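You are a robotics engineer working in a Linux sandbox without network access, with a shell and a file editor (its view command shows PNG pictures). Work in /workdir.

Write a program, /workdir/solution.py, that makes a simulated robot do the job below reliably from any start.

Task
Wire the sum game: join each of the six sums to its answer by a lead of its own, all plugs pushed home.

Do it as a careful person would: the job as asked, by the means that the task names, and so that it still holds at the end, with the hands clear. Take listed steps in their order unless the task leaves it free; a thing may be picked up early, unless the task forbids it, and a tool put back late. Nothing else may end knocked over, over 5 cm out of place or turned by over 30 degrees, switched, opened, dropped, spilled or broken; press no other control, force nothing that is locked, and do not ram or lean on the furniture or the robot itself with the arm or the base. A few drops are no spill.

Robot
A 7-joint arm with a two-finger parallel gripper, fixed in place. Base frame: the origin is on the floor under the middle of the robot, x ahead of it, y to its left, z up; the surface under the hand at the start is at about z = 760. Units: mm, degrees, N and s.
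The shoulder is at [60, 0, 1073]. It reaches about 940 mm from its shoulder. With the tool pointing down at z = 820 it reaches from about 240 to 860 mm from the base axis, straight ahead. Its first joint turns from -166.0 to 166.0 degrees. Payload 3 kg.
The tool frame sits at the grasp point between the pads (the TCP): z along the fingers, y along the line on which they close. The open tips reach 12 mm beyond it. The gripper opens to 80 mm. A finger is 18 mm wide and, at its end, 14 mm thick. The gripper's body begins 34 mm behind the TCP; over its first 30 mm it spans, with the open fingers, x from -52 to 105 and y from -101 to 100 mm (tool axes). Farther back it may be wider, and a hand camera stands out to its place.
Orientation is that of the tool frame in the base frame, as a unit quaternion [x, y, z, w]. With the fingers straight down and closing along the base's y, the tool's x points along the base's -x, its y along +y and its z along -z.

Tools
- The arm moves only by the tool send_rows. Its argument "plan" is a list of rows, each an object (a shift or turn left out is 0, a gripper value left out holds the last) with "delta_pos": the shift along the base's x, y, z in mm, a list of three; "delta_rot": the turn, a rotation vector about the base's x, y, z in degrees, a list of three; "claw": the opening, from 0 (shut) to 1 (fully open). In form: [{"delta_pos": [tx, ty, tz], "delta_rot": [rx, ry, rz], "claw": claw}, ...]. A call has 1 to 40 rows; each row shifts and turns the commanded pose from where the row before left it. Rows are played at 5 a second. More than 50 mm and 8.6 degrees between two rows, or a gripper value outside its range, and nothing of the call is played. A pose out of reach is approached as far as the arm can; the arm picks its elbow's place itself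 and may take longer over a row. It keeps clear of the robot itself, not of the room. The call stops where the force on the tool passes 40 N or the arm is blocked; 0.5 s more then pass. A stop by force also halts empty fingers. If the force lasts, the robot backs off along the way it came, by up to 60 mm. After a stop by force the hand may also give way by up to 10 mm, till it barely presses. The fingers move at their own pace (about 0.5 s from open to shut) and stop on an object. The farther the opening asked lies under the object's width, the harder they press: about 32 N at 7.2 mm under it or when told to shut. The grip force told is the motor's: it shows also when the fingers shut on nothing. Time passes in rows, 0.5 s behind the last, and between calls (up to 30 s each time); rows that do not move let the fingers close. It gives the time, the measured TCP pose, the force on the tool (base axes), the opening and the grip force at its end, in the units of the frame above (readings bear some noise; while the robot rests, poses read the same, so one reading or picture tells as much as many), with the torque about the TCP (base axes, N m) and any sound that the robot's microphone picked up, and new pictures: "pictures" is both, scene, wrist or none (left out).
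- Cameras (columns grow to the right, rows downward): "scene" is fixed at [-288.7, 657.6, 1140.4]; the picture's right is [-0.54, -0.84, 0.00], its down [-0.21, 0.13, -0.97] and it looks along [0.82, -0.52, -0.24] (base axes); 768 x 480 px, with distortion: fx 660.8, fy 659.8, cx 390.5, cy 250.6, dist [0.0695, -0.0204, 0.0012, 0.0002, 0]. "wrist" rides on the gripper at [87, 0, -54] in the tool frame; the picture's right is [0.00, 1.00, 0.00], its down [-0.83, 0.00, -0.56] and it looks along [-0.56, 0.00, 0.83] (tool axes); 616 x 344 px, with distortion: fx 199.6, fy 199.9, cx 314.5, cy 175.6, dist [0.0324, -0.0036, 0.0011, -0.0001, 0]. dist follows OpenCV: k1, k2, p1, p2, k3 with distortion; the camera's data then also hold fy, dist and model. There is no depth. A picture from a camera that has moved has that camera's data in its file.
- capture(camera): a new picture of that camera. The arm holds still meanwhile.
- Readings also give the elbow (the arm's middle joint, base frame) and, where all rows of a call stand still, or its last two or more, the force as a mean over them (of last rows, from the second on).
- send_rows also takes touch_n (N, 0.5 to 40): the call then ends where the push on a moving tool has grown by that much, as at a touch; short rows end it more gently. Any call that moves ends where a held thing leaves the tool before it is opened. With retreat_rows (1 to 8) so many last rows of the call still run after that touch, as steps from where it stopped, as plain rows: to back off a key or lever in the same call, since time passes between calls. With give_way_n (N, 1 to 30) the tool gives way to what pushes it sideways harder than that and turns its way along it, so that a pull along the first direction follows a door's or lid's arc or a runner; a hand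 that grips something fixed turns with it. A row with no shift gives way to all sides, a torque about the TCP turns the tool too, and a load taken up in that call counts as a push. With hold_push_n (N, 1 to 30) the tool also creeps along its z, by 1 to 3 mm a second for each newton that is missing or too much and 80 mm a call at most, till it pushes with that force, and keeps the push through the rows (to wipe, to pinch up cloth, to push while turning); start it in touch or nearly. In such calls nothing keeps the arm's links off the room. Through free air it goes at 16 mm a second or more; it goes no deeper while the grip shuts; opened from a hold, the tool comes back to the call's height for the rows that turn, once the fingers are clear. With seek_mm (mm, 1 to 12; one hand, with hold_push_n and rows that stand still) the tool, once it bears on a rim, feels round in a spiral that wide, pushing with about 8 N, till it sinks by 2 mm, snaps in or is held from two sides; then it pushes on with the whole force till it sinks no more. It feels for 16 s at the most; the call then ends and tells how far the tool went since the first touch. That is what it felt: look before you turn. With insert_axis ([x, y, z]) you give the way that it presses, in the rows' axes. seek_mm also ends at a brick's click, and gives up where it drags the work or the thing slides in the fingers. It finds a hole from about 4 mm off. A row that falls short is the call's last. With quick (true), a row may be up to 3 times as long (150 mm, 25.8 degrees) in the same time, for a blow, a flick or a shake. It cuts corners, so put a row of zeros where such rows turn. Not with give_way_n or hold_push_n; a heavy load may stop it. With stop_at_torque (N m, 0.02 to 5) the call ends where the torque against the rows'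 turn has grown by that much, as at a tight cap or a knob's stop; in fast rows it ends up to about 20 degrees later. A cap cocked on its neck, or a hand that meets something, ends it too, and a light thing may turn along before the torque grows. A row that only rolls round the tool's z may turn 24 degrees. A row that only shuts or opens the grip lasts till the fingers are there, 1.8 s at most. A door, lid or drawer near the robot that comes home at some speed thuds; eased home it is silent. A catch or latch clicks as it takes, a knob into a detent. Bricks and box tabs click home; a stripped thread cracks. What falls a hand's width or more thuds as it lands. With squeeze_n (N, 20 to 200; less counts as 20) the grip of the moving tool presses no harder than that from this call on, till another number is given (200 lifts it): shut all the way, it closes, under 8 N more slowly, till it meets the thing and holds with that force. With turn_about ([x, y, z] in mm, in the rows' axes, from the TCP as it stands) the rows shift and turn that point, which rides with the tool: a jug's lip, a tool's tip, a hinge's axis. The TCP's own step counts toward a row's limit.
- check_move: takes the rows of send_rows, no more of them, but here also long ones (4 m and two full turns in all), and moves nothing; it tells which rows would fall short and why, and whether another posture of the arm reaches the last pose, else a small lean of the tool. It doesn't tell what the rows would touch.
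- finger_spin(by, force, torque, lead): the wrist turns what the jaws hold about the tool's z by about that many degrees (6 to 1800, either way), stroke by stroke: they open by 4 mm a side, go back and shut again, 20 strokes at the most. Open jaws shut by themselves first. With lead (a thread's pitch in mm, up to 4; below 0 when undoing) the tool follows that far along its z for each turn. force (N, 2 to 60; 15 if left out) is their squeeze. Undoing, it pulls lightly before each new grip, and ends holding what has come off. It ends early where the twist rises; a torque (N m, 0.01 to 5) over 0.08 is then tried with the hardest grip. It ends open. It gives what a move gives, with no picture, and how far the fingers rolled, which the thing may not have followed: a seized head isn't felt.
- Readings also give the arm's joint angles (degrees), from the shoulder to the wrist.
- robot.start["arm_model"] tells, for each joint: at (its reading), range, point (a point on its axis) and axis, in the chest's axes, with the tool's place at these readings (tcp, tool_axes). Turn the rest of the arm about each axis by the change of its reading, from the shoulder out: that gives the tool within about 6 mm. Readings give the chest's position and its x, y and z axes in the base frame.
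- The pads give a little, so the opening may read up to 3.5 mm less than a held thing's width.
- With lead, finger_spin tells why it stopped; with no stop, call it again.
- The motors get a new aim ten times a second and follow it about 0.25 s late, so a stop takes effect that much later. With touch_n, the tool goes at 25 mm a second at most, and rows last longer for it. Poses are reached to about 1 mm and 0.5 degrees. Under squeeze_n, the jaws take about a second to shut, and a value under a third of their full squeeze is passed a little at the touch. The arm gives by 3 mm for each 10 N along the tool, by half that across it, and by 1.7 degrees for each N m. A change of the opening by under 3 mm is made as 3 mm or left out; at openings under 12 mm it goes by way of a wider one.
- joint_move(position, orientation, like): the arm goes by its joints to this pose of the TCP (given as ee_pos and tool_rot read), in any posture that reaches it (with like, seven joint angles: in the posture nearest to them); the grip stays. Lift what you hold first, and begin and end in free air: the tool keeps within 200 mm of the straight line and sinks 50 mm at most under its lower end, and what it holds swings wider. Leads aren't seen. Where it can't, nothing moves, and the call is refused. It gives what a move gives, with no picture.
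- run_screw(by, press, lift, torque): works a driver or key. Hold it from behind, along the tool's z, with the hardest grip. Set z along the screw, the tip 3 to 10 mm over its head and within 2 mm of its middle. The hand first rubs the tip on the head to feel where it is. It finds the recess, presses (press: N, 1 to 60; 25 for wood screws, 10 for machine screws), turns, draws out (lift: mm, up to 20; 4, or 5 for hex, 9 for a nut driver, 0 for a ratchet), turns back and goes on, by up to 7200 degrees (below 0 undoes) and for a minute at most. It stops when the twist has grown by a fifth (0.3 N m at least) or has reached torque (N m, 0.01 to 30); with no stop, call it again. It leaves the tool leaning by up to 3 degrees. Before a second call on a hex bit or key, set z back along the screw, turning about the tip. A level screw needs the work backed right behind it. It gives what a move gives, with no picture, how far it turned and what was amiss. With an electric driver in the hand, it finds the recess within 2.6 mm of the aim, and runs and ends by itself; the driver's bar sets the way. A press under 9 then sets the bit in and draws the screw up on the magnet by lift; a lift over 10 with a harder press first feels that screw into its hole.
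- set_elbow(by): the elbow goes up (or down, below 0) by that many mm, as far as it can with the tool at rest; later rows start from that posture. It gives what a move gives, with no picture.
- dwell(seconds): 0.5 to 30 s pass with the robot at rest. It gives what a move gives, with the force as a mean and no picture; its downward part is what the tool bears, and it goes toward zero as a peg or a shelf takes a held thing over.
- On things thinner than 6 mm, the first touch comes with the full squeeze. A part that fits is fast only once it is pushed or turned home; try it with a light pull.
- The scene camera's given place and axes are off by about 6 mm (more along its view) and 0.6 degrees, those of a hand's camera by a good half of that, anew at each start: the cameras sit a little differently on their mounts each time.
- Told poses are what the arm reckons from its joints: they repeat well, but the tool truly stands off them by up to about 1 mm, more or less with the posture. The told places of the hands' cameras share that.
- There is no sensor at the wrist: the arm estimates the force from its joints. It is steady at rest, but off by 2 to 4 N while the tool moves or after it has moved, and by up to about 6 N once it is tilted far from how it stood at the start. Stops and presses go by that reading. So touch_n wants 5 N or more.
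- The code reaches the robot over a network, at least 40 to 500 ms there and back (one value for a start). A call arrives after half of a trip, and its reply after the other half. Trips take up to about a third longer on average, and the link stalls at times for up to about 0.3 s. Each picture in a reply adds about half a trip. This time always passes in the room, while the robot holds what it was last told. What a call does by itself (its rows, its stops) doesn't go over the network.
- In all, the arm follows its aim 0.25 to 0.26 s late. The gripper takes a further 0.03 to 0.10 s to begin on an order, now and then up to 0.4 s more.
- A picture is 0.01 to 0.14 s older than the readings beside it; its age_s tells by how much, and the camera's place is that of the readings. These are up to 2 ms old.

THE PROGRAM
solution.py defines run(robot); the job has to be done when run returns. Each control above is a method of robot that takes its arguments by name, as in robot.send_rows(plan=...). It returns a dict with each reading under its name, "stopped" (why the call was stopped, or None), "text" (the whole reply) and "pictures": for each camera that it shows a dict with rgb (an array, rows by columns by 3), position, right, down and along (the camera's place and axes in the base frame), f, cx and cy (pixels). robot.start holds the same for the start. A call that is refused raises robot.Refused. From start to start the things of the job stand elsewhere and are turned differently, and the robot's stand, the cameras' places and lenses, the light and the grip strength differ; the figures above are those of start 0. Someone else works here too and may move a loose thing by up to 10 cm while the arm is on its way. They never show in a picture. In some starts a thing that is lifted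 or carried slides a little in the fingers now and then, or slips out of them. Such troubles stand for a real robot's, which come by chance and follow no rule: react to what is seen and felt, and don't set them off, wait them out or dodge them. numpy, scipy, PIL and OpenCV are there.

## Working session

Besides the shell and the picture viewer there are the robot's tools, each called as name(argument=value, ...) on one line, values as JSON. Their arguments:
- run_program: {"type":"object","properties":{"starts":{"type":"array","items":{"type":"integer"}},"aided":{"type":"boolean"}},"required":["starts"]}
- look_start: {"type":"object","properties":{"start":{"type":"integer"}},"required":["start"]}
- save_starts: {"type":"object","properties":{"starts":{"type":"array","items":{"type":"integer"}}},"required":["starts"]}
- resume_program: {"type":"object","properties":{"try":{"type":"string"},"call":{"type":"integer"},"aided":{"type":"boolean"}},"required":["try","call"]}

Start 0 reads:
time_s: 0.0
ee_pos: [401.9, 175.3, 1121.7]
tool_rot: [-0.001, 1.0, -0.001, 0.0]
contact_force: [0.0, 0.0, 0.0]
torque: [0.0, 0.0, 0.0]
grip_width: 79.9
grip_force: 0.0
joint angles: [24.1, -31.0, 2.7, 141.6, 1.4, 69.5, 25.8]
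elbow: [-25.8, -33.9, 1386.0]
chest position: [-0.1, -0.1, 1073.0]
chest axes: [[1.0, 0.0, 0.0], [0.0, 1.0, 0.0], [0.0, 0.0, 1.0]]
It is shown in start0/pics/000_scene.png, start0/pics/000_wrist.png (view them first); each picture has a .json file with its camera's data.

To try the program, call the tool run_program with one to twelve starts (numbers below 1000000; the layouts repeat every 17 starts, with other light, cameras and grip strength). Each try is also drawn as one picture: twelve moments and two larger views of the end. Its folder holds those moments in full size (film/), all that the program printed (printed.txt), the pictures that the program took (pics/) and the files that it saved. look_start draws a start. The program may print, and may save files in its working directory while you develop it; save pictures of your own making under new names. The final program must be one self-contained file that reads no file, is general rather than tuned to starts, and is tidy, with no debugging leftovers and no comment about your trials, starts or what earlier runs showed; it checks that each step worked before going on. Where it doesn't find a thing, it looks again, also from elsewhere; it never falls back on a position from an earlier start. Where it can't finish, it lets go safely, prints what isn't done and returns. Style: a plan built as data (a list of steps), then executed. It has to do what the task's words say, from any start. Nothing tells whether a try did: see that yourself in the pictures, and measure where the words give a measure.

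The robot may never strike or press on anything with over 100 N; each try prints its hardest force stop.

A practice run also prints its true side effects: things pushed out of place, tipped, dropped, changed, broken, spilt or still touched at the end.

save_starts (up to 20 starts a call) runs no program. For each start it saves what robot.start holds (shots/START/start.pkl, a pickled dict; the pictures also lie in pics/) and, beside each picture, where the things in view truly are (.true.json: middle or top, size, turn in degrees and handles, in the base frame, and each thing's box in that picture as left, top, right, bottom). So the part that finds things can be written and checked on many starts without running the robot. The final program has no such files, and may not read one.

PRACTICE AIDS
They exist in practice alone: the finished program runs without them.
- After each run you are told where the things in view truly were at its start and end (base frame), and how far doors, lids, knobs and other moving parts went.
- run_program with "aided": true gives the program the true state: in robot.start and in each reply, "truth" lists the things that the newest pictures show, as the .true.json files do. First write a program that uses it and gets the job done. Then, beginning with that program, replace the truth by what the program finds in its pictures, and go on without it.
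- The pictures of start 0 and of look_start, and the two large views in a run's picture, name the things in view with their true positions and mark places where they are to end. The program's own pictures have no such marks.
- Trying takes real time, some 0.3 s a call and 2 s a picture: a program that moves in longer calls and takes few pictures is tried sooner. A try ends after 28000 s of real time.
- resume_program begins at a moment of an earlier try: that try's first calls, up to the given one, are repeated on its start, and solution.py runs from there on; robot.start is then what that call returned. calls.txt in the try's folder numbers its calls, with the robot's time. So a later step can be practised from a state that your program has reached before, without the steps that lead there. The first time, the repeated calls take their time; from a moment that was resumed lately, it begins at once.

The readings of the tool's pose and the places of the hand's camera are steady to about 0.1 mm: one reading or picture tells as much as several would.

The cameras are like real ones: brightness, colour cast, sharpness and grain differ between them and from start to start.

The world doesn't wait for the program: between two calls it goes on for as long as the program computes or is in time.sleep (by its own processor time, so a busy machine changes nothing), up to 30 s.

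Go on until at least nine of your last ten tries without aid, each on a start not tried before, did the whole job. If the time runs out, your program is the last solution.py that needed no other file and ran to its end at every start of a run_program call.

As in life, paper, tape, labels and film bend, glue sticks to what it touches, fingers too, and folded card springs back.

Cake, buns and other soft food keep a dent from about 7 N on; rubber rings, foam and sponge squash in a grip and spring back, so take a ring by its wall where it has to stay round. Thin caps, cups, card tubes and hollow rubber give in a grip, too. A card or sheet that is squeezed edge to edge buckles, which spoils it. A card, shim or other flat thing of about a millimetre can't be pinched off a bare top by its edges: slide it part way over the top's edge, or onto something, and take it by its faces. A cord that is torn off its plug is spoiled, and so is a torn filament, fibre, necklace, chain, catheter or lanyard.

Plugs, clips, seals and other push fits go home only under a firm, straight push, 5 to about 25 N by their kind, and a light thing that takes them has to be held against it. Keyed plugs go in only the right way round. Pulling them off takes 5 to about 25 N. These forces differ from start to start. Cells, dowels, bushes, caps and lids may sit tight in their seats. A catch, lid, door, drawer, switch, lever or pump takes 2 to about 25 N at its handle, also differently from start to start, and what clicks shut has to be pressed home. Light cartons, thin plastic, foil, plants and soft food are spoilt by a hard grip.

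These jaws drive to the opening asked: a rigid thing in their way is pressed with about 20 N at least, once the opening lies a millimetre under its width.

```bash
cd /workdir; ls -laR . | head -50; cat start0/pics/*.json; nproc; python3 -V; pip list 2>/dev/null
```

```text
.:
total 16
drwxr-xr-x  4 agent agent 4096 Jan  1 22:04 .
drwxr-xr-x 22 root  root  4096 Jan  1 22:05 ..
drwxr-xr-x  2 agent agent 4096 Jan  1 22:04 pics
drwxr-xr-x  3 agent agent 4096 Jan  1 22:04 start0

./pics:
total 8
drwxr-xr-x 2 agent agent 4096 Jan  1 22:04 .
drwxr-xr-x 4 agent agent 4096 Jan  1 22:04 ..

./start0:
total 12
drwxr-xr-x 3 agent agent 4096 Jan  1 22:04 .
drwxr-xr-x 4 agent agent 4096 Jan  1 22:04 ..
drwxr-xr-x 2 agent agent 4096 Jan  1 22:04 pics

./start0/pics:
total 784
drwxr-xr-x 2 agent agent   4096 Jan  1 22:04 .
drwxr-xr-x 3 agent agent   4096 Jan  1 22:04 ..
-rw-r--r-- 1 agent agent    274 Jan  1  1970 000_scene.json
-rw-r--r-- 1 agent agent 486272 Jan  1  1970 000_scene.png
-rw-r--r-- 1 agent agent    274 Jan  1  1970 000_wrist.json
-rw-r--r-- 1 agent agent 295460 Jan  1  1970 000_wrist.png
{"position": [-288.7, 657.6, 1140.4], "right": [-0.5399, -0.8417, 0.0], "down": [-0.2059, 0.132, -0.9696], "along": [0.8162, -0.5235, -0.2446], "f": 660.8, "cx": 390.5, "cy": 250.6, "fy": 659.8, "dist": [0.0695, -0.0204, 0.0012, 0.0002, 0], "model": "radial", "age_s": 0.05}{"position": [315.5, 173.9, 1174.8], "right": [-0.0027, 1.0, -0.0023], "down": [0.8274, 0.0035, 0.5616], "along": [0.5616, -0.0003, -0.8274], "f": 199.6, "cx": 314.5, "cy": 175.6, "fy": 199.9, "dist": [0.0324, -0.0036, 0.0011, -0.0001, 0], "model": "radial", "age_s": 0.046}2
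Python 3.13.15
```

View /workdir/start0/pics/000_scene.png

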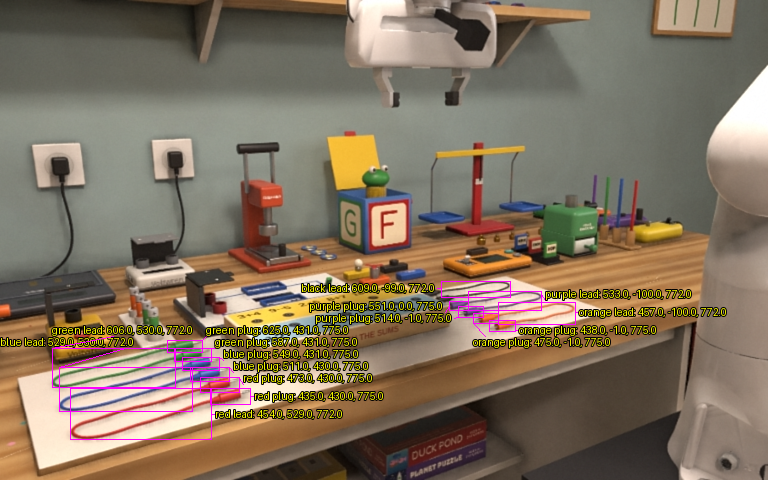

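View /workdir/start0/pics/000_wrist.png

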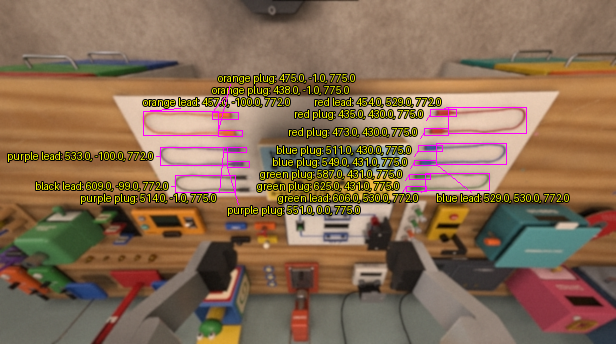

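save_starts(starts=[0,1,2,3,4,5,6,7,8,9,10,11,12,13,14,15,16])

```text
shots/0: start.pkl, pics/000_scene.true.json, pics/000_wrist.true.json
shots/1: start.pkl, pics/000_scene.true.json, pics/000_wrist.true.json
shots/2: start.pkl, pics/000_scene.true.json, pics/000_wrist.true.json
shots/3: start.pkl, pics/000_scene.true.json, pics/000_wrist.true.json
shots/4: start.pkl, pics/000_scene.true.json, pics/000_wrist.true.json
shots/5: start.pkl, pics/000_scene.true.json, pics/000_wrist.true.json
shots/6: start.pkl, pics/000_scene.true.json, pics/000_wrist.true.json
shots/7: start.pkl, pics/000_scene.true.json, pics/000_wrist.true.json
shots/8: start.pkl, pics/000_scene.true.json, pics/000_wrist.true.json
shots/9: start.pkl, pics/000_scene.true.json, pics/000_wrist.true.json
shots/10: start.pkl, pics/000_scene.true.json, pics/000_wrist.true.json
shots/11: start.pkl, pics/000_scene.true.json, pics/000_wrist.true.json
shots/12: start.pkl, pics/000_scene.true.json, pics/000_wrist.true.json
shots/13: start.pkl, pics/000_scene.true.json, pics/000_wrist.true.json
shots/14: start.pkl, pics/000_scene.true.json, pics/000_wrist.true.json
shots/15: start.pkl, pics/000_scene.true.json, pics/000_wrist.true.json
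shots/16: start.pkl, pics/000_scene.true.json, pics/000_wrist.true.json
```

```bash
cd /workdir; ls -R shots/0; cat shots/0/pics/000_scene.true.json; echo; python3 -c "
import pickle
d=pickle.load(open('shots/0/start.pkl','rb'))
for k,v in d.items():
    if k=='pictures':
        for c,p in v.items(): print(c,{a:(b if a!='rgb' else b.shape) for a,b in p.items()})
    else: print(k,v)
import numpy,scipy,cv2,PIL
print(numpy.__version__,scipy.__version__,cv2.__version__,PIL.__version__)
"; fc-list | head; python3 -c "import torch"; python3 -c "import sklearn"; python3 -c "import matplotlib"; which gcc g++ cc
```

```text
shots/0:
pics
start.pkl

shots/0/pics:
000_scene.json
000_scene.png
000_scene.true.json
000_wrist.json
000_wrist.png
000_wrist.true.json
{"time_s": 0.0, "things": [{"name": "red lead", "centre": [454.0, 529.0, 772.0], "corners": [[437.0, 590.0, 771.0], [435.0, 453.0, 775.0], [473.0, 453.0, 775.0], [467.0, 593.0, 771.0]], "top_z": 775.0, "box": [70, 388, 211, 439]}, {"name": "red plug", "centre": [435.0, 430.0, 775.0], "size": [12.0, 12.0, 49.0], "yaw": 105.0, "tilt": 90, "foot_top_z": [769.0, 781.0], "box": [210, 388, 250, 404]}, {"name": "red plug", "centre": [473.0, 430.0, 775.0], "size": [12.0, 12.0, 49.0], "yaw": 171.0, "tilt": 90, "foot_top_z": [769.0, 781.0], "box": [200, 377, 239, 392]}, {"name": "blue lead", "centre": [529.0, 530.0, 772.0], "corners": [[515.0, 594.0, 771.0], [511.0, 453.0, 775.0], [549.0, 453.0, 775.0], [544.0, 594.0, 771.0]], "top_z": 775.0, "box": [59, 367, 192, 411]}, {"name": "blue plug", "centre": [511.0, 430.0, 775.0], "size": [12.0, 12.0, 49.0], "yaw": 158.0, "tilt": 90, "foot_top_z": [769.0, 781.0], "box": [190, 367, 229, 381]}, {"name": "blue plug", "centre": [549.0, 431.0, 775.0], "size": [12.0, 12.0, 49.0], "yaw": 82.0,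 "tilt": 90, "foot_top_z": [769.0, 781.0], "box": [182, 357, 219, 370]}, {"name": "green lead", "centre": [606.0, 530.0, 772.0], "corners": [[590.0, 596.0, 771.0], [587.0, 453.0, 775.0], [625.0, 454.0, 775.0], [619.0, 594.0, 771.0]], "top_z": 775.0, "box": [52, 348, 175, 387]}, {"name": "green plug", "centre": [587.0, 431.0, 775.0], "size": [12.0, 12.0, 49.0], "yaw": 16.0, "tilt": 90, "foot_top_z": [769.0, 781.0], "box": [174, 348, 211, 361]}, {"name": "green plug", "centre": [625.0, 431.0, 775.0], "size": [12.0, 12.0, 49.0], "yaw": 168.0, "tilt": 90, "foot_top_z": [769.0, 781.0], "box": [167, 340, 202, 352]}, {"name": "orange lead", "centre": [457.0, -100.0, 772.0], "corners": [[438.0, -23.0, 775.0], [443.0, -164.0, 771.0], [471.0, -164.0, 771.0], [476.0, -23.0, 775.0]], "top_z": 775.0, "box": [498, 302, 575, 324]}, {"name": "orange plug", "centre": [438.0, -1.0, 775.0], "size": [12.0, 12.0, 49.0], "yaw": 146.0, "tilt": 90, "foot_top_z": [769.0, 781.0], "box": [489, 320, 515, 331]}, {"name": "orange plug", "centre": [475.0, -1.0, 775.0], "size": [12.0, 12.0, 49.0], "yaw": 13.0, "tilt": 90, "foot_top_z": [769.0, 781.0], "box": [473, 313, 498, 323]}, {"name": "purple lead", "centre": [533.0, -100.0, 772.0], "corners": [[514.0, -23.0, 775.0], [519.0, -164.0, 771.0], [547.0, -163.0, 771.0], [552.0, -23.0, 775.0]], "top_z": 775.0, "box": [468, 291, 541, 310]}, {"name": "purple plug", "centre": [514.0, -1.0, 775.0], "size": [12.0, 12.0, 49.0], "yaw": 147.0, "tilt": 90, "foot_top_z": [769.0, 781.0], "box": [458, 306, 483, 317]}, {"name": "purple plug", "centre": [551.0, 0.0, 775.0], "size": [12.0, 12.0, 49.0], "yaw": 13.0, "tilt": 90, "foot_top_z": [769.0, 781.0], "box": [449, 301, 468, 310]}, {"name": "black lead", "centre": [609.0, -99.0, 772.0], "corners": [[590.0, -23.0, 775.0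], [600.0, -163.0, 771.0], [623.0, -162.0, 771.0], [628.0, -23.0, 775.0]], "top_z": 775.0, "box": [441, 281, 510, 297]}]}
stopped None
text time_s: 0.0
ee_pos: [401.9, 175.3, 1121.7]
tool_rot: [-0.001, 1.0, -0.001, 0.0]
contact_force: [0.0, 0.0, 0.0]
torque: [0.0, 0.0, 0.0]
grip_width: 79.9
grip_force: 0.0
joint angles: [24.1, -31.0, 2.7, 141.6, 1.4, 69.5, 25.8]
elbow: [-25.8, -33.9, 1386.0]
chest position: [-0.1, -0.1, 1073.0]
chest axes: [[1.0, 0.0, 0.0], [0.0, 1.0, 0.0], [0.0, 0.0, 1.0]]
time_s 0.0
ee_pos [401.9, 175.3, 1121.7]
tool_rot [-0.001, 1.0, -0.001, 0.0]
contact_force [0.0, 0.0, 0.0]
torque [0.0, 0.0, 0.0]
grip_width 79.9
grip_force 0.0
joint angles [24.1, -31.0, 2.7, 141.6, 1.4, 69.5, 25.8]
elbow [-25.8, -33.9, 1386.0]
chest position [-0.1, -0.1, 1073.0]
chest axes [[1.0, 0.0, 0.0], [0.0, 1.0, 0.0], [0.0, 0.0, 1.0]]
scene {'position': array([-288.7,  657.6, 1140.4]), 'right': array([-0.5399, -0.8417,  0.    ]), 'down': array([-0.2059,  0.132 , -0.9696]), 'along': array([ 0.8162, -0.5235, -0.2446]), 'f': 660.8, 'cx': 390.5, 'cy': 250.6, 'fy': 659.8, 'dist': array([ 0.0695, -0.0204,  0.0012,  0.0002,  0.    ]), 'model': 'radial', 'age_s': 0.05, 'rgb': (480, 768, 3)}
wrist {'position': array([ 315.5,  173.9, 1174.8]), 'right': array([-0.0027,  1.    , -0.0023]), 'down': array([0.8274, 0.0035, 0.5616]), 'along': array([ 5.616e-01, -3.000e-04, -8.274e-01]), 'f': 199.6, 'cx': 314.5, 'cy': 175.6, 'fy': 199.9, 'dist': array([ 0.0324, -0.0036,  0.0011, -0.0001,  0.    ]), 'model': 'radial', 'age_s': 0.046, 'rgb': (344, 616, 3)}
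arm_model {'at': [24.08, -31.04, 2.69, 141.58, 1.37, 69.48, 25.76], 'range': [[-164.0, 164.0], [-99.0, 99.0], [-164.0, 164.0], [6.0, 174.0], [-164.0, 164.0], [-33.0, 179.0], [-209.0, 119.0]], 'point': [[60.0, 0.0, 0.0], [60.0, 0.0, 0.0], [-88.8, -66.5, 270.7], [-25.9, -34.1, 313.2], [322.8, 137.2, 255.6], [322.8, 137.2, 255.6], [402.0, 175.5, 148.6]], 'axis': [[0.0, 0.0, 1.0], [-0.408, 0.913, 0.0], [-0.4708, -0.2104, 0.8568], [-0.4442, 0.8956, -0.0242], [0.8425, 0.4084, -0.3512], [-0.4368, 0.8996, -0.0017], [0.0002, -0.0018, -1.0]], 'slides': [False, False, False, False, False, False, False], 'tcp': [402.0, 175.3, 48.6], 'tool_axes': [[-1.0, -0.0024, -0.0002], [-0.0024, 1.0, -0.0018], [0.0002, -0.0018, -1.0]]}
2.3.5 1.16.1 4.12.0 12.3.0bash: fc-list: command not found
Traceback (most recent call last):
  File "<string>", line 1, in <module>
    import torch
ModuleNotFoundError: No module named 'torch'
Traceback (most recent call last):
  File "<string>", line 1, in <module>
    import sklearn
ModuleNotFoundError: No module named 'sklearn'
Traceback (most recent call last):
  File "<string>", line 1, in <module>
    import matplotlib
ModuleNotFoundError: No module named 'matplotlib'
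which: no gcc in (/usr/local/sbin:/usr/local/bin:/usr/sbin:/usr/bin:/sbin:/bin)
which: no g++ in (/usr/local/sbin:/usr/local/bin:/usr/sbin:/usr/bin:/sbin:/bin)
which: no cc in (/usr/local/sbin:/usr/local/bin:/usr/sbin:/usr/bin:/sbin:/bin)
```

```bash
cd /workdir; mkdir -p v; python3 -c "
import cv2,numpy as np
a=cv2.imread('shots/0/pics/000_scene.png')
cv2.imwrite('v/a.png',cv2.resize(a[250:480,0:620],None,fx=2.5,fy=2.5,interpolation=cv2.INTER_CUBIC))
a=cv2.imread('shots/0/pics/000_wrist.png')
cv2.imwrite('v/b.png',cv2.resize(a[60:260,100:570],None,fx=3.4,fy=3.4,interpolation=cv2.INTER_CUBIC))
"
```

```text
(no output)
```

View /workdir/v/a.png

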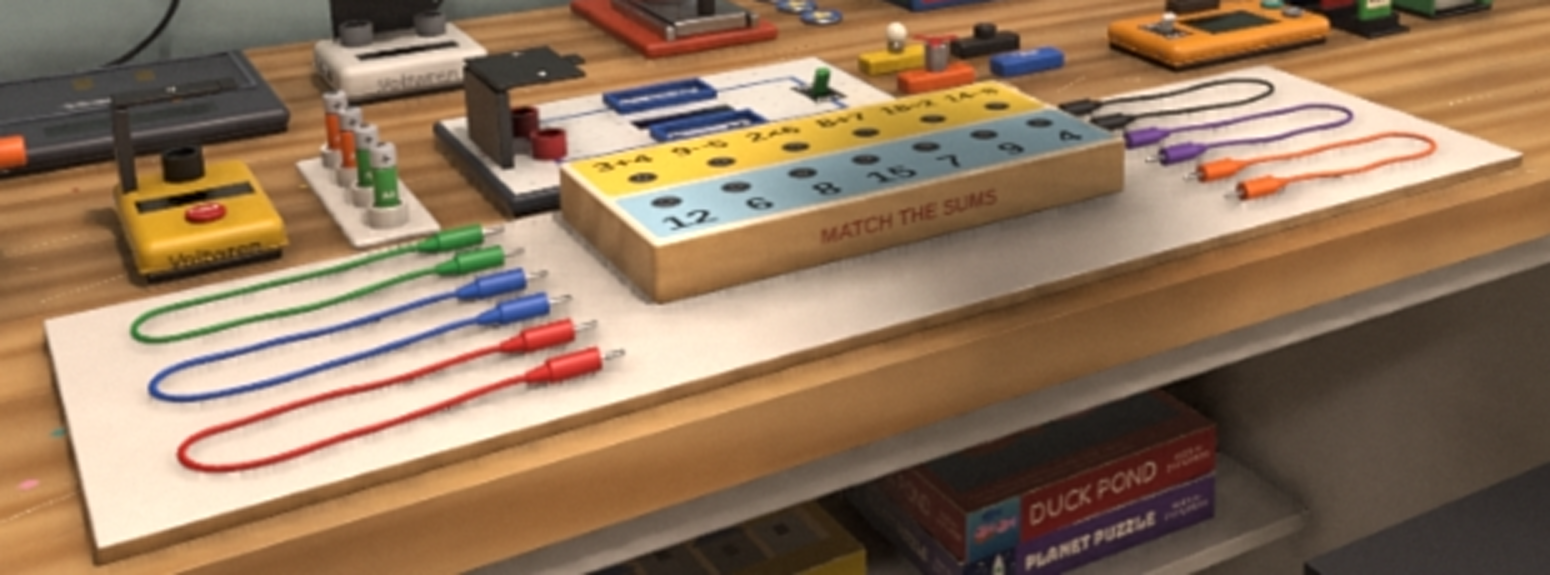

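View /workdir/v/b.png

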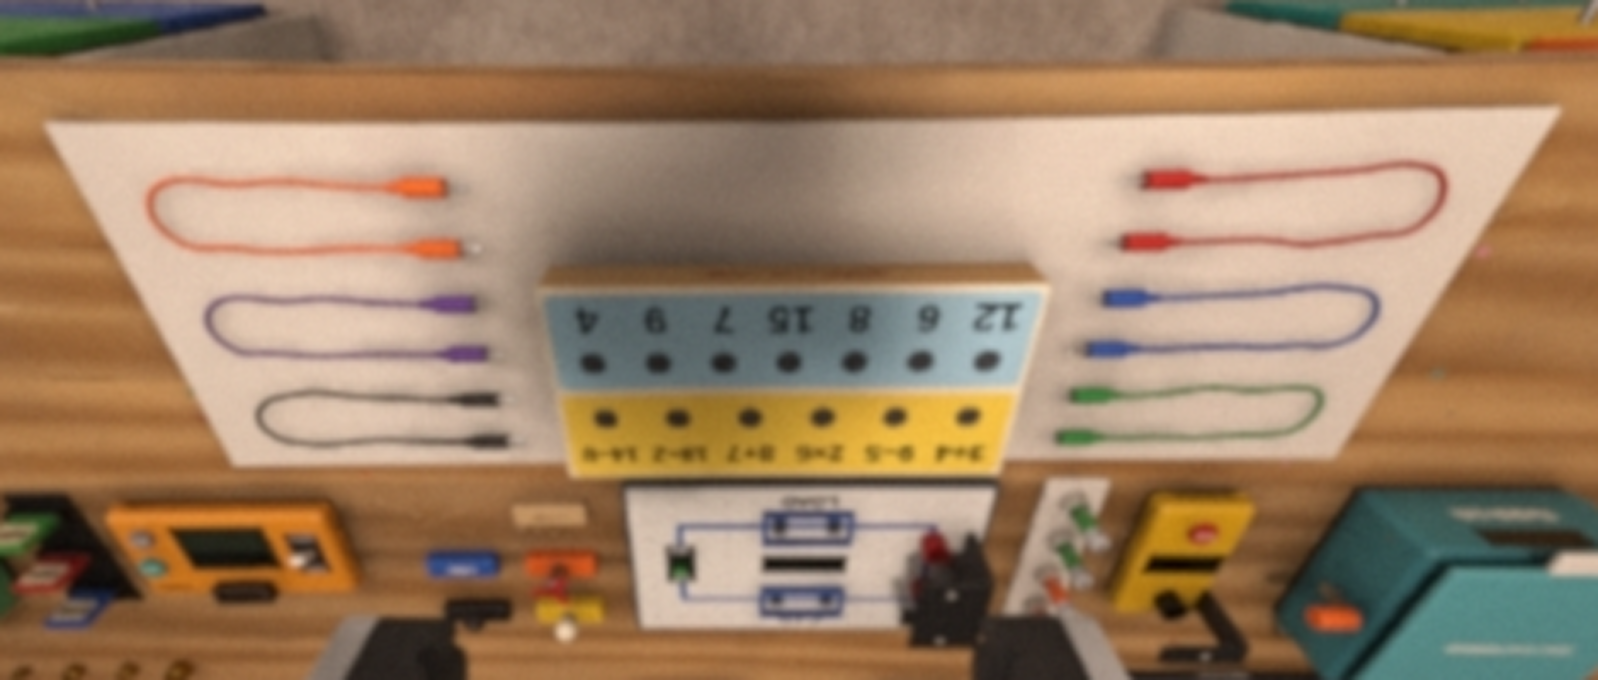

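```bash
cd /workdir; python3 -c "
import cv2,numpy as np,pickle,json
ims=[cv2.imread(f'shots/{i}/pics/000_wrist.png') for i in range(17)]
print([i.shape for i in ims])
ims.append(ims[0]*0)
for k in range(3):
    g=np.vstack([np.hstack(ims[k*6+r*2:k*6+r*2+2]) for r in range(3)])
    cv2.imwrite(f'v/w{k}.png',cv2.resize(g,None,fx=1.4,fy=1.4,interpolation=cv2.INTER_CUBIC))
ims=[cv2.imread(f'shots/{i}/pics/000_scene.png') for i in range(17)]
print([i.shape for i in ims])
ims.append(ims[0]*0)
for k in range(3):
    g=np.vstack([np.hstack(ims[k*6+r*2:k*6+r*2+2]) for r in range(3)])
    cv2.imwrite(f'v/s{k}.png',g)
for i in range(17):
    d=pickle.load(open(f'shots/{i}/start.pkl','rb'))
    print(i,d['ee_pos'],d['tool_rot'],d['joint angles'],d['chest position'],d['scene']['position'] if 'scene' in d else d['pictures']['scene']['position'],d['pictures']['wrist']['f'],d['pictures']['wrist']['position'])
    t={}
    for c in ('scene','wrist'):
        for x in json.load(open(f'shots/{i}/pics/000_{c}.true.json'))['things']:
            t[(x['name'],tuple(x['centre']))]=x
    print('   ',[(k[0].split()[0],k[1]) for k in t if 'lead' not in k[0]])
"
```

```text
[(344, 616, 3), (344, 616, 3), (344, 616, 3), (344, 616, 3), (344, 616, 3), (344, 616, 3), (344, 616, 3), (344, 616, 3), (344, 616, 3), (344, 616, 3), (344, 616, 3), (344, 616, 3), (344, 616, 3), (344, 616, 3), (344, 616, 3), (344, 616, 3), (344, 616, 3)]
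[(480, 768, 3), (480, 768, 3), (480, 768, 3), (480, 768, 3), (480, 768, 3), (480, 768, 3), (480, 768, 3), (480, 768, 3), (480, 768, 3), (480, 768, 3), (480, 768, 3), (480, 768, 3), (480, 768, 3), (480, 768, 3), (480, 768, 3), (480, 768, 3), (480, 768, 3)]
0 [401.9, 175.3, 1121.7] [-0.001, 1.0, -0.001, 0.0] [24.1, -31.0, 2.7, 141.6, 1.4, 69.5, 25.8] [-0.1, -0.1, 1073.0] [-288.7  657.6 1140.4] 199.6 [ 315.5  173.9 1174.8]
    [('red', (435.0, 430.0, 775.0)), ('red', (473.0, 430.0, 775.0)), ('blue', (511.0, 430.0, 775.0)), ('blue', (549.0, 431.0, 775.0)), ('green', (587.0, 431.0, 775.0)), ('green', (625.0, 431.0, 775.0)), ('orange', (438.0, -1.0, 775.0)), ('orange', (475.0, -1.0, 775.0)), ('purple', (514.0, -1.0, 775.0)), ('purple', (551.0, 0.0, 775.0))]
1 [388.6, -25.7, 1080.6] [0.0, 1.0, 0.0, 0.001] [1.8, -40.9, -5.6, 154.3, -4.0, 66.4, -0.9] [0.1, 0.1, 1073.0] [1125.2  662.6 1157.8] 199.6 [ 302.4  -27.2 1133.5]
    [('red', (533.0, 310.0, 775.0)), ('red', (570.0, 310.0, 775.0)), ('blue', (609.0, 310.0, 775.0)), ('blue', (647.0, 310.0, 775.0)), ('green', (685.0, 310.0, 775.0)), ('green', (722.0, 310.0, 775.0)), ('orange', (534.0, -122.0, 775.0)), ('orange', (572.0, -121.0, 775.0)), ('purple', (610.0, -121.0, 775.0)), ('purple', (648.0, -121.0, 775.0))]
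2 [459.3, 304.6, 1043.9] [0.0, 1.0, 0.0, 0.0] [37.3, -6.0, 0.0, 129.8, 0.0, 56.2, 37.3] [-0.1, -0.0, 1073.0] [-417.5  844.3 1086.2] 199.6 [ 372.5  303.2 1097.1]
    [('red', (108.0, 501.0, 775.0)), ('red', (135.0, 528.0, 775.0)), ('blue', (161.0, 556.0, 775.0)), ('blue', (188.0, 583.0, 775.0)), ('green', (215.0, 610.0, 775.0)), ('green', (241.0, 637.0, 775.0)), ('orange', (415.0, 199.0, 775.0)), ('orange', (442.0, 226.0, 775.0)), ('purple', (469.0, 253.0, 775.0)), ('purple', (495.0, 280.0, 775.0))]
3 [399.5, 94.3, 1115.7] [0.001, 1.0, 0.0, -0.001] [13.5, -37.1, 1.7, 146.8, 1.1, 70.4, 14.6] [-0.1, -0.0, 1073.0] [1054.1  259.8 1275.4] 199.6 [ 313.    93.2 1169.3]
    [('red', (87.0, 534.0, 775.0)), ('red', (114.0, 560.0, 775.0)), ('blue', (141.0, 587.0, 775.0)), ('blue', (168.0, 614.0, 775.0)), ('green', (195.0, 641.0, 775.0)), ('green', (222.0, 668.0, 775.0)), ('orange', (392.0, 229.0, 775.0)), ('orange', (419.0, 256.0, 775.0)), ('purple', (446.0, 282.0, 775.0)), ('purple', (473.0, 309.0, 775.0))]
4 [362.4, 322.4, 1083.9] [0.0, 1.0, 0.0, 0.0] [46.8, -18.8, 0.0, 136.8, 0.0, 61.9, 46.9] [0.1, -0.1, 1073.1] [-242.1  601.1 1106.4] 199.6 [ 276.   321.3 1137.3]
    [('red', (489.0, 366.0, 775.0)), ('red', (527.0, 366.0, 775.0)), ('blue', (565.0, 366.0, 775.0)), ('blue', (603.0, 366.0, 775.0)), ('green', (641.0, 366.0, 775.0)), ('green', (679.0, 366.0, 775.0)), ('orange', (489.0, -66.0, 775.0)), ('orange', (527.0, -66.0, 775.0)), ('purple', (565.0, -66.0, 775.0)), ('purple', (603.0, -66.0, 775.0))]
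5 [416.4, 345.3, 1118.5] [-0.002, 1.0, 0.0, 0.0] [43.4, -10.7, 0.6, 123.5, 0.1, 67.2, 43.8] [-0.2, -0.0, 1073.1] [  15.9  880.6 1289.7] 199.6 [ 330.2  343.7 1172. ]
    [('red', (489.0, 466.0, 775.0)), ('red', (527.0, 466.0, 775.0)), ('blue', (565.0, 466.0, 775.0)), ('blue', (603.0, 466.0, 775.0)), ('green', (641.0, 466.0, 775.0)), ('green', (679.0, 466.0, 775.0)), ('orange', (489.0, 34.0, 775.0)), ('orange', (527.0, 34.0, 775.0)), ('purple', (565.0, 34.0, 775.0)), ('purple', (603.0, 34.0, 775.0))]
6 [460.1, 226.1, 1043.1] [0.0, 1.0, 0.0, 0.001] [28.9, -13.2, 0.6, 137.7, 0.2, 55.4, 29.4] [-0.1, -0.1, 1072.8] [-528.8  243.9 1141.6] 199.6 [ 373.7  224.9 1096.4]
    [('red', (158.0, 534.0, 775.0)), ('red', (185.0, 560.0, 775.0)), ('blue', (212.0, 587.0, 775.0)), ('blue', (239.0, 614.0, 775.0)), ('green', (266.0, 641.0, 775.0)), ('green', (292.0, 668.0, 775.0)), ('orange', (463.0, 229.0, 775.0)), ('orange', (490.0, 256.0, 775.0)), ('purple', (517.0, 282.0, 775.0)), ('purple', (543.0, 309.0, 775.0))]
7 [432.8, 320.6, 1111.7] [0.0, 1.0, 0.0, 0.0] [39.9, -11.2, 0.7, 125.2, 0.2, 66.0, 40.5] [-0.1, -0.0, 1073.1] [-596.   341.5 1282.1] 199.6 [ 346.6  319.4 1164.7]
    [('red', (52.0, 569.0, 775.0)), ('red', (79.0, 596.0, 775.0)), ('blue', (106.0, 623.0, 775.0)), ('blue', (133.0, 650.0, 775.0)), ('green', (159.0, 676.0, 775.0)), ('green', (186.0, 703.0, 775.0)), ('orange', (357.0, 264.0, 775.0)), ('orange', (384.0, 291.0, 775.0)), ('purple', (411.0, 318.0, 775.0)), ('purple', (437.0, 345.0, 775.0))]
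8 [396.9, 104.4, 1114.1] [0.0, 1.0, 0.0, 0.0] [15.7, -37.0, 1.3, 147.0, 0.8, 70.0, 16.4] [0.0, -0.0, 1073.0] [ 662.2  858.3 1625.4] 199.6 [ 310.4  103.1 1167.4]
    [('red', (158.0, 604.0, 775.0)), ('red', (185.0, 631.0, 775.0)), ('blue', (212.0, 658.0, 775.0)), ('blue', (239.0, 685.0, 775.0)), ('green', (266.0, 712.0, 775.0)), ('green', (292.0, 739.0, 775.0)), ('orange', (463.0, 299.0, 775.0)), ('orange', (490.0, 326.0, 775.0)), ('purple', (517.0, 353.0, 775.0)), ('purple', (543.0, 380.0, 775.0))]
9 [338.3, 446.1, 1057.6] [0.0, 1.0, 0.0, 0.0] [58.0, -2.9, 0.1, 124.1, 0.0, 58.8, 58.0] [-0.2, 0.1, 1073.2] [-132.   666.5 1273. ] 199.6 [ 251.9  444.7 1110.7]
    [('red', (489.0, 366.0, 775.0)), ('red', (527.0, 366.0, 775.0)), ('blue', (565.0, 366.0, 775.0)), ('blue', (603.0, 366.0, 775.0)), ('green', (641.0, 366.0, 775.0)), ('green', (679.0, 366.0, 775.0)), ('orange', (489.0, -66.0, 775.0)), ('orange', (527.0, -66.0, 775.0)), ('purple', (565.0, -66.0, 775.0)), ('purple', (603.0, -66.0, 775.0))]
10 [387.0, 400.0, 1072.9] [0.0, 1.0, 0.0, 0.0] [50.5, -5.2, 0.3, 124.4, 0.0, 60.8, 50.7] [0.0, 0.1, 1073.1] [-254.2  663.  1145.8] 199.6 [ 300.5  398.9 1126. ]
    [('red', (489.0, 466.0, 775.0)), ('red', (527.0, 466.0, 775.0)), ('blue', (565.0, 466.0, 775.0)), ('blue', (603.0, 466.0, 775.0)), ('green', (641.0, 466.0, 775.0)), ('green', (679.0, 466.0, 775.0)), ('orange', (489.0, 34.0, 775.0)), ('orange', (527.0, 34.0, 775.0)), ('purple', (565.0, 34.0, 775.0)), ('purple', (603.0, 34.0, 775.0))]
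11 [358.1, 327.6, 1052.4] [0.001, 1.0, -0.001, 0.0] [47.5, -16.8, 0.3, 139.7, 0.0, 57.0, 47.8] [-0.0, -0.1, 1073.2] [-428.9  703.2 1250.9] 199.6 [ 271.1  326.8 1105.2]
    [('red', (158.0, 534.0, 775.0)), ('red', (185.0, 560.0, 775.0)), ('blue', (212.0, 587.0, 775.0)), ('blue', (239.0, 614.0, 775.0)), ('green', (266.0, 641.0, 775.0)), ('green', (292.0, 668.0, 775.0)), ('orange', (463.0, 229.0, 775.0)), ('orange', (490.0, 256.0, 775.0)), ('purple', (517.0, 282.0, 775.0)), ('purple', (543.0, 309.0, 775.0))]
12 [381.9, 299.2, 1077.2] [0.0, 1.0, 0.0, 0.0] [42.0, -18.9, 0.8, 138.0, 0.3, 60.9, 42.6] [-0.1, 0.1, 1072.9] [ 199.3 1246.8 1123.9] 199.6 [ 295.7  297.8 1130.4]
    [('red', (52.0, 569.0, 775.0)), ('red', (79.0, 596.0, 775.0)), ('blue', (106.0, 623.0, 775.0)), ('blue', (133.0, 649.0, 775.0)), ('green', (159.0, 676.0, 775.0)), ('green', (186.0, 703.0, 775.0)), ('orange', (357.0, 264.0, 775.0)), ('orange', (384.0, 291.0, 775.0)), ('purple', (411.0, 318.0, 775.0)), ('purple', (437.0, 345.0, 775.0))]
13 [351.0, 408.6, 1076.9] [0.0, 1.0, 0.0, 0.0] [53.6, -8.0, 0.9, 127.0, 0.1, 61.0, 54.4] [-0.1, -0.0, 1073.1] [-410.4  810.7 1246.4] 199.6 [ 264.6  407.1 1129.9]
    [('red', (158.0, 604.0, 775.0)), ('red', (185.0, 631.0, 775.0)), ('blue', (212.0, 658.0, 775.0)), ('blue', (239.0, 685.0, 775.0)), ('green', (266.0, 712.0, 775.0)), ('green', (292.0, 739.0, 775.0)), ('orange', (463.0, 299.0, 775.0)), ('orange', (490.0, 326.0, 775.0)), ('purple', (517.0, 353.0, 775.0)), ('purple', (543.0, 380.0, 775.0))]
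14 [309.0, 466.8, 1099.4] [0.0, 1.0, 0.0, 0.0] [60.0, -4.4, 1.9, 119.4, 0.2, 64.9, 61.8] [0.0, -0.0, 1072.7] [-470.2  854.6 1229.8] 199.6 [ 222.8  465.7 1152.7]
    [('red', (52.0, 569.0, 775.0)), ('red', (79.0, 596.0, 775.0)), ('blue', (106.0, 623.0, 775.0)), ('blue', (133.0, 650.0, 775.0)), ('green', (159.0, 676.0, 775.0)), ('green', (186.0, 703.0, 775.0)), ('orange', (357.0, 264.0, 775.0)), ('orange', (384.0, 291.0, 775.0)), ('purple', (411.0, 318.0, 775.0)), ('purple', (437.0, 345.0, 775.0))]
15 [411.0, 346.2, 1057.0] [0.001, 1.0, 0.0, 0.0] [44.6, -8.4, 0.0, 130.4, 0.0, 58.0, 44.7] [-0.0, 0.0, 1072.8] [-504.8  671.2 1119.7] 199.6 [ 324.6  345.1 1110.3]
    [('red', (158.0, 604.0, 775.0)), ('red', (185.0, 631.0, 775.0)), ('blue', (212.0, 658.0, 775.0)), ('blue', (239.0, 685.0, 775.0)), ('green', (266.0, 712.0, 775.0)), ('green', (292.0, 739.0, 775.0)), ('orange', (463.0, 299.0, 775.0)), ('orange', (490.0, 326.0, 775.0)), ('purple', (517.0, 353.0, 775.0)), ('purple', (543.0, 380.0, 775.0))]
16 [153.8, 485.8, 1092.5] [0.001, 1.0, -0.001, -0.001] [78.8, -9.8, 0.2, 126.5, 0.1, 63.4, 79.1] [-0.0, -0.1, 1073.0] [-491.3  415.9 1285.4] 199.6 [  67.7  484.9 1145.9]
    [('red', (158.0, 604.0, 775.0)), ('red', (185.0, 631.0, 775.0)), ('blue', (212.0, 658.0, 775.0)), ('blue', (239.0, 685.0, 775.0)), ('green', (266.0, 712.0, 775.0)), ('green', (292.0, 739.0, 775.0)), ('orange', (463.0, 299.0, 775.0)), ('orange', (490.0, 326.0, 775.0)), ('purple', (517.0, 353.0, 775.0)), ('purple', (543.0, 380.0, 775.0))]
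```

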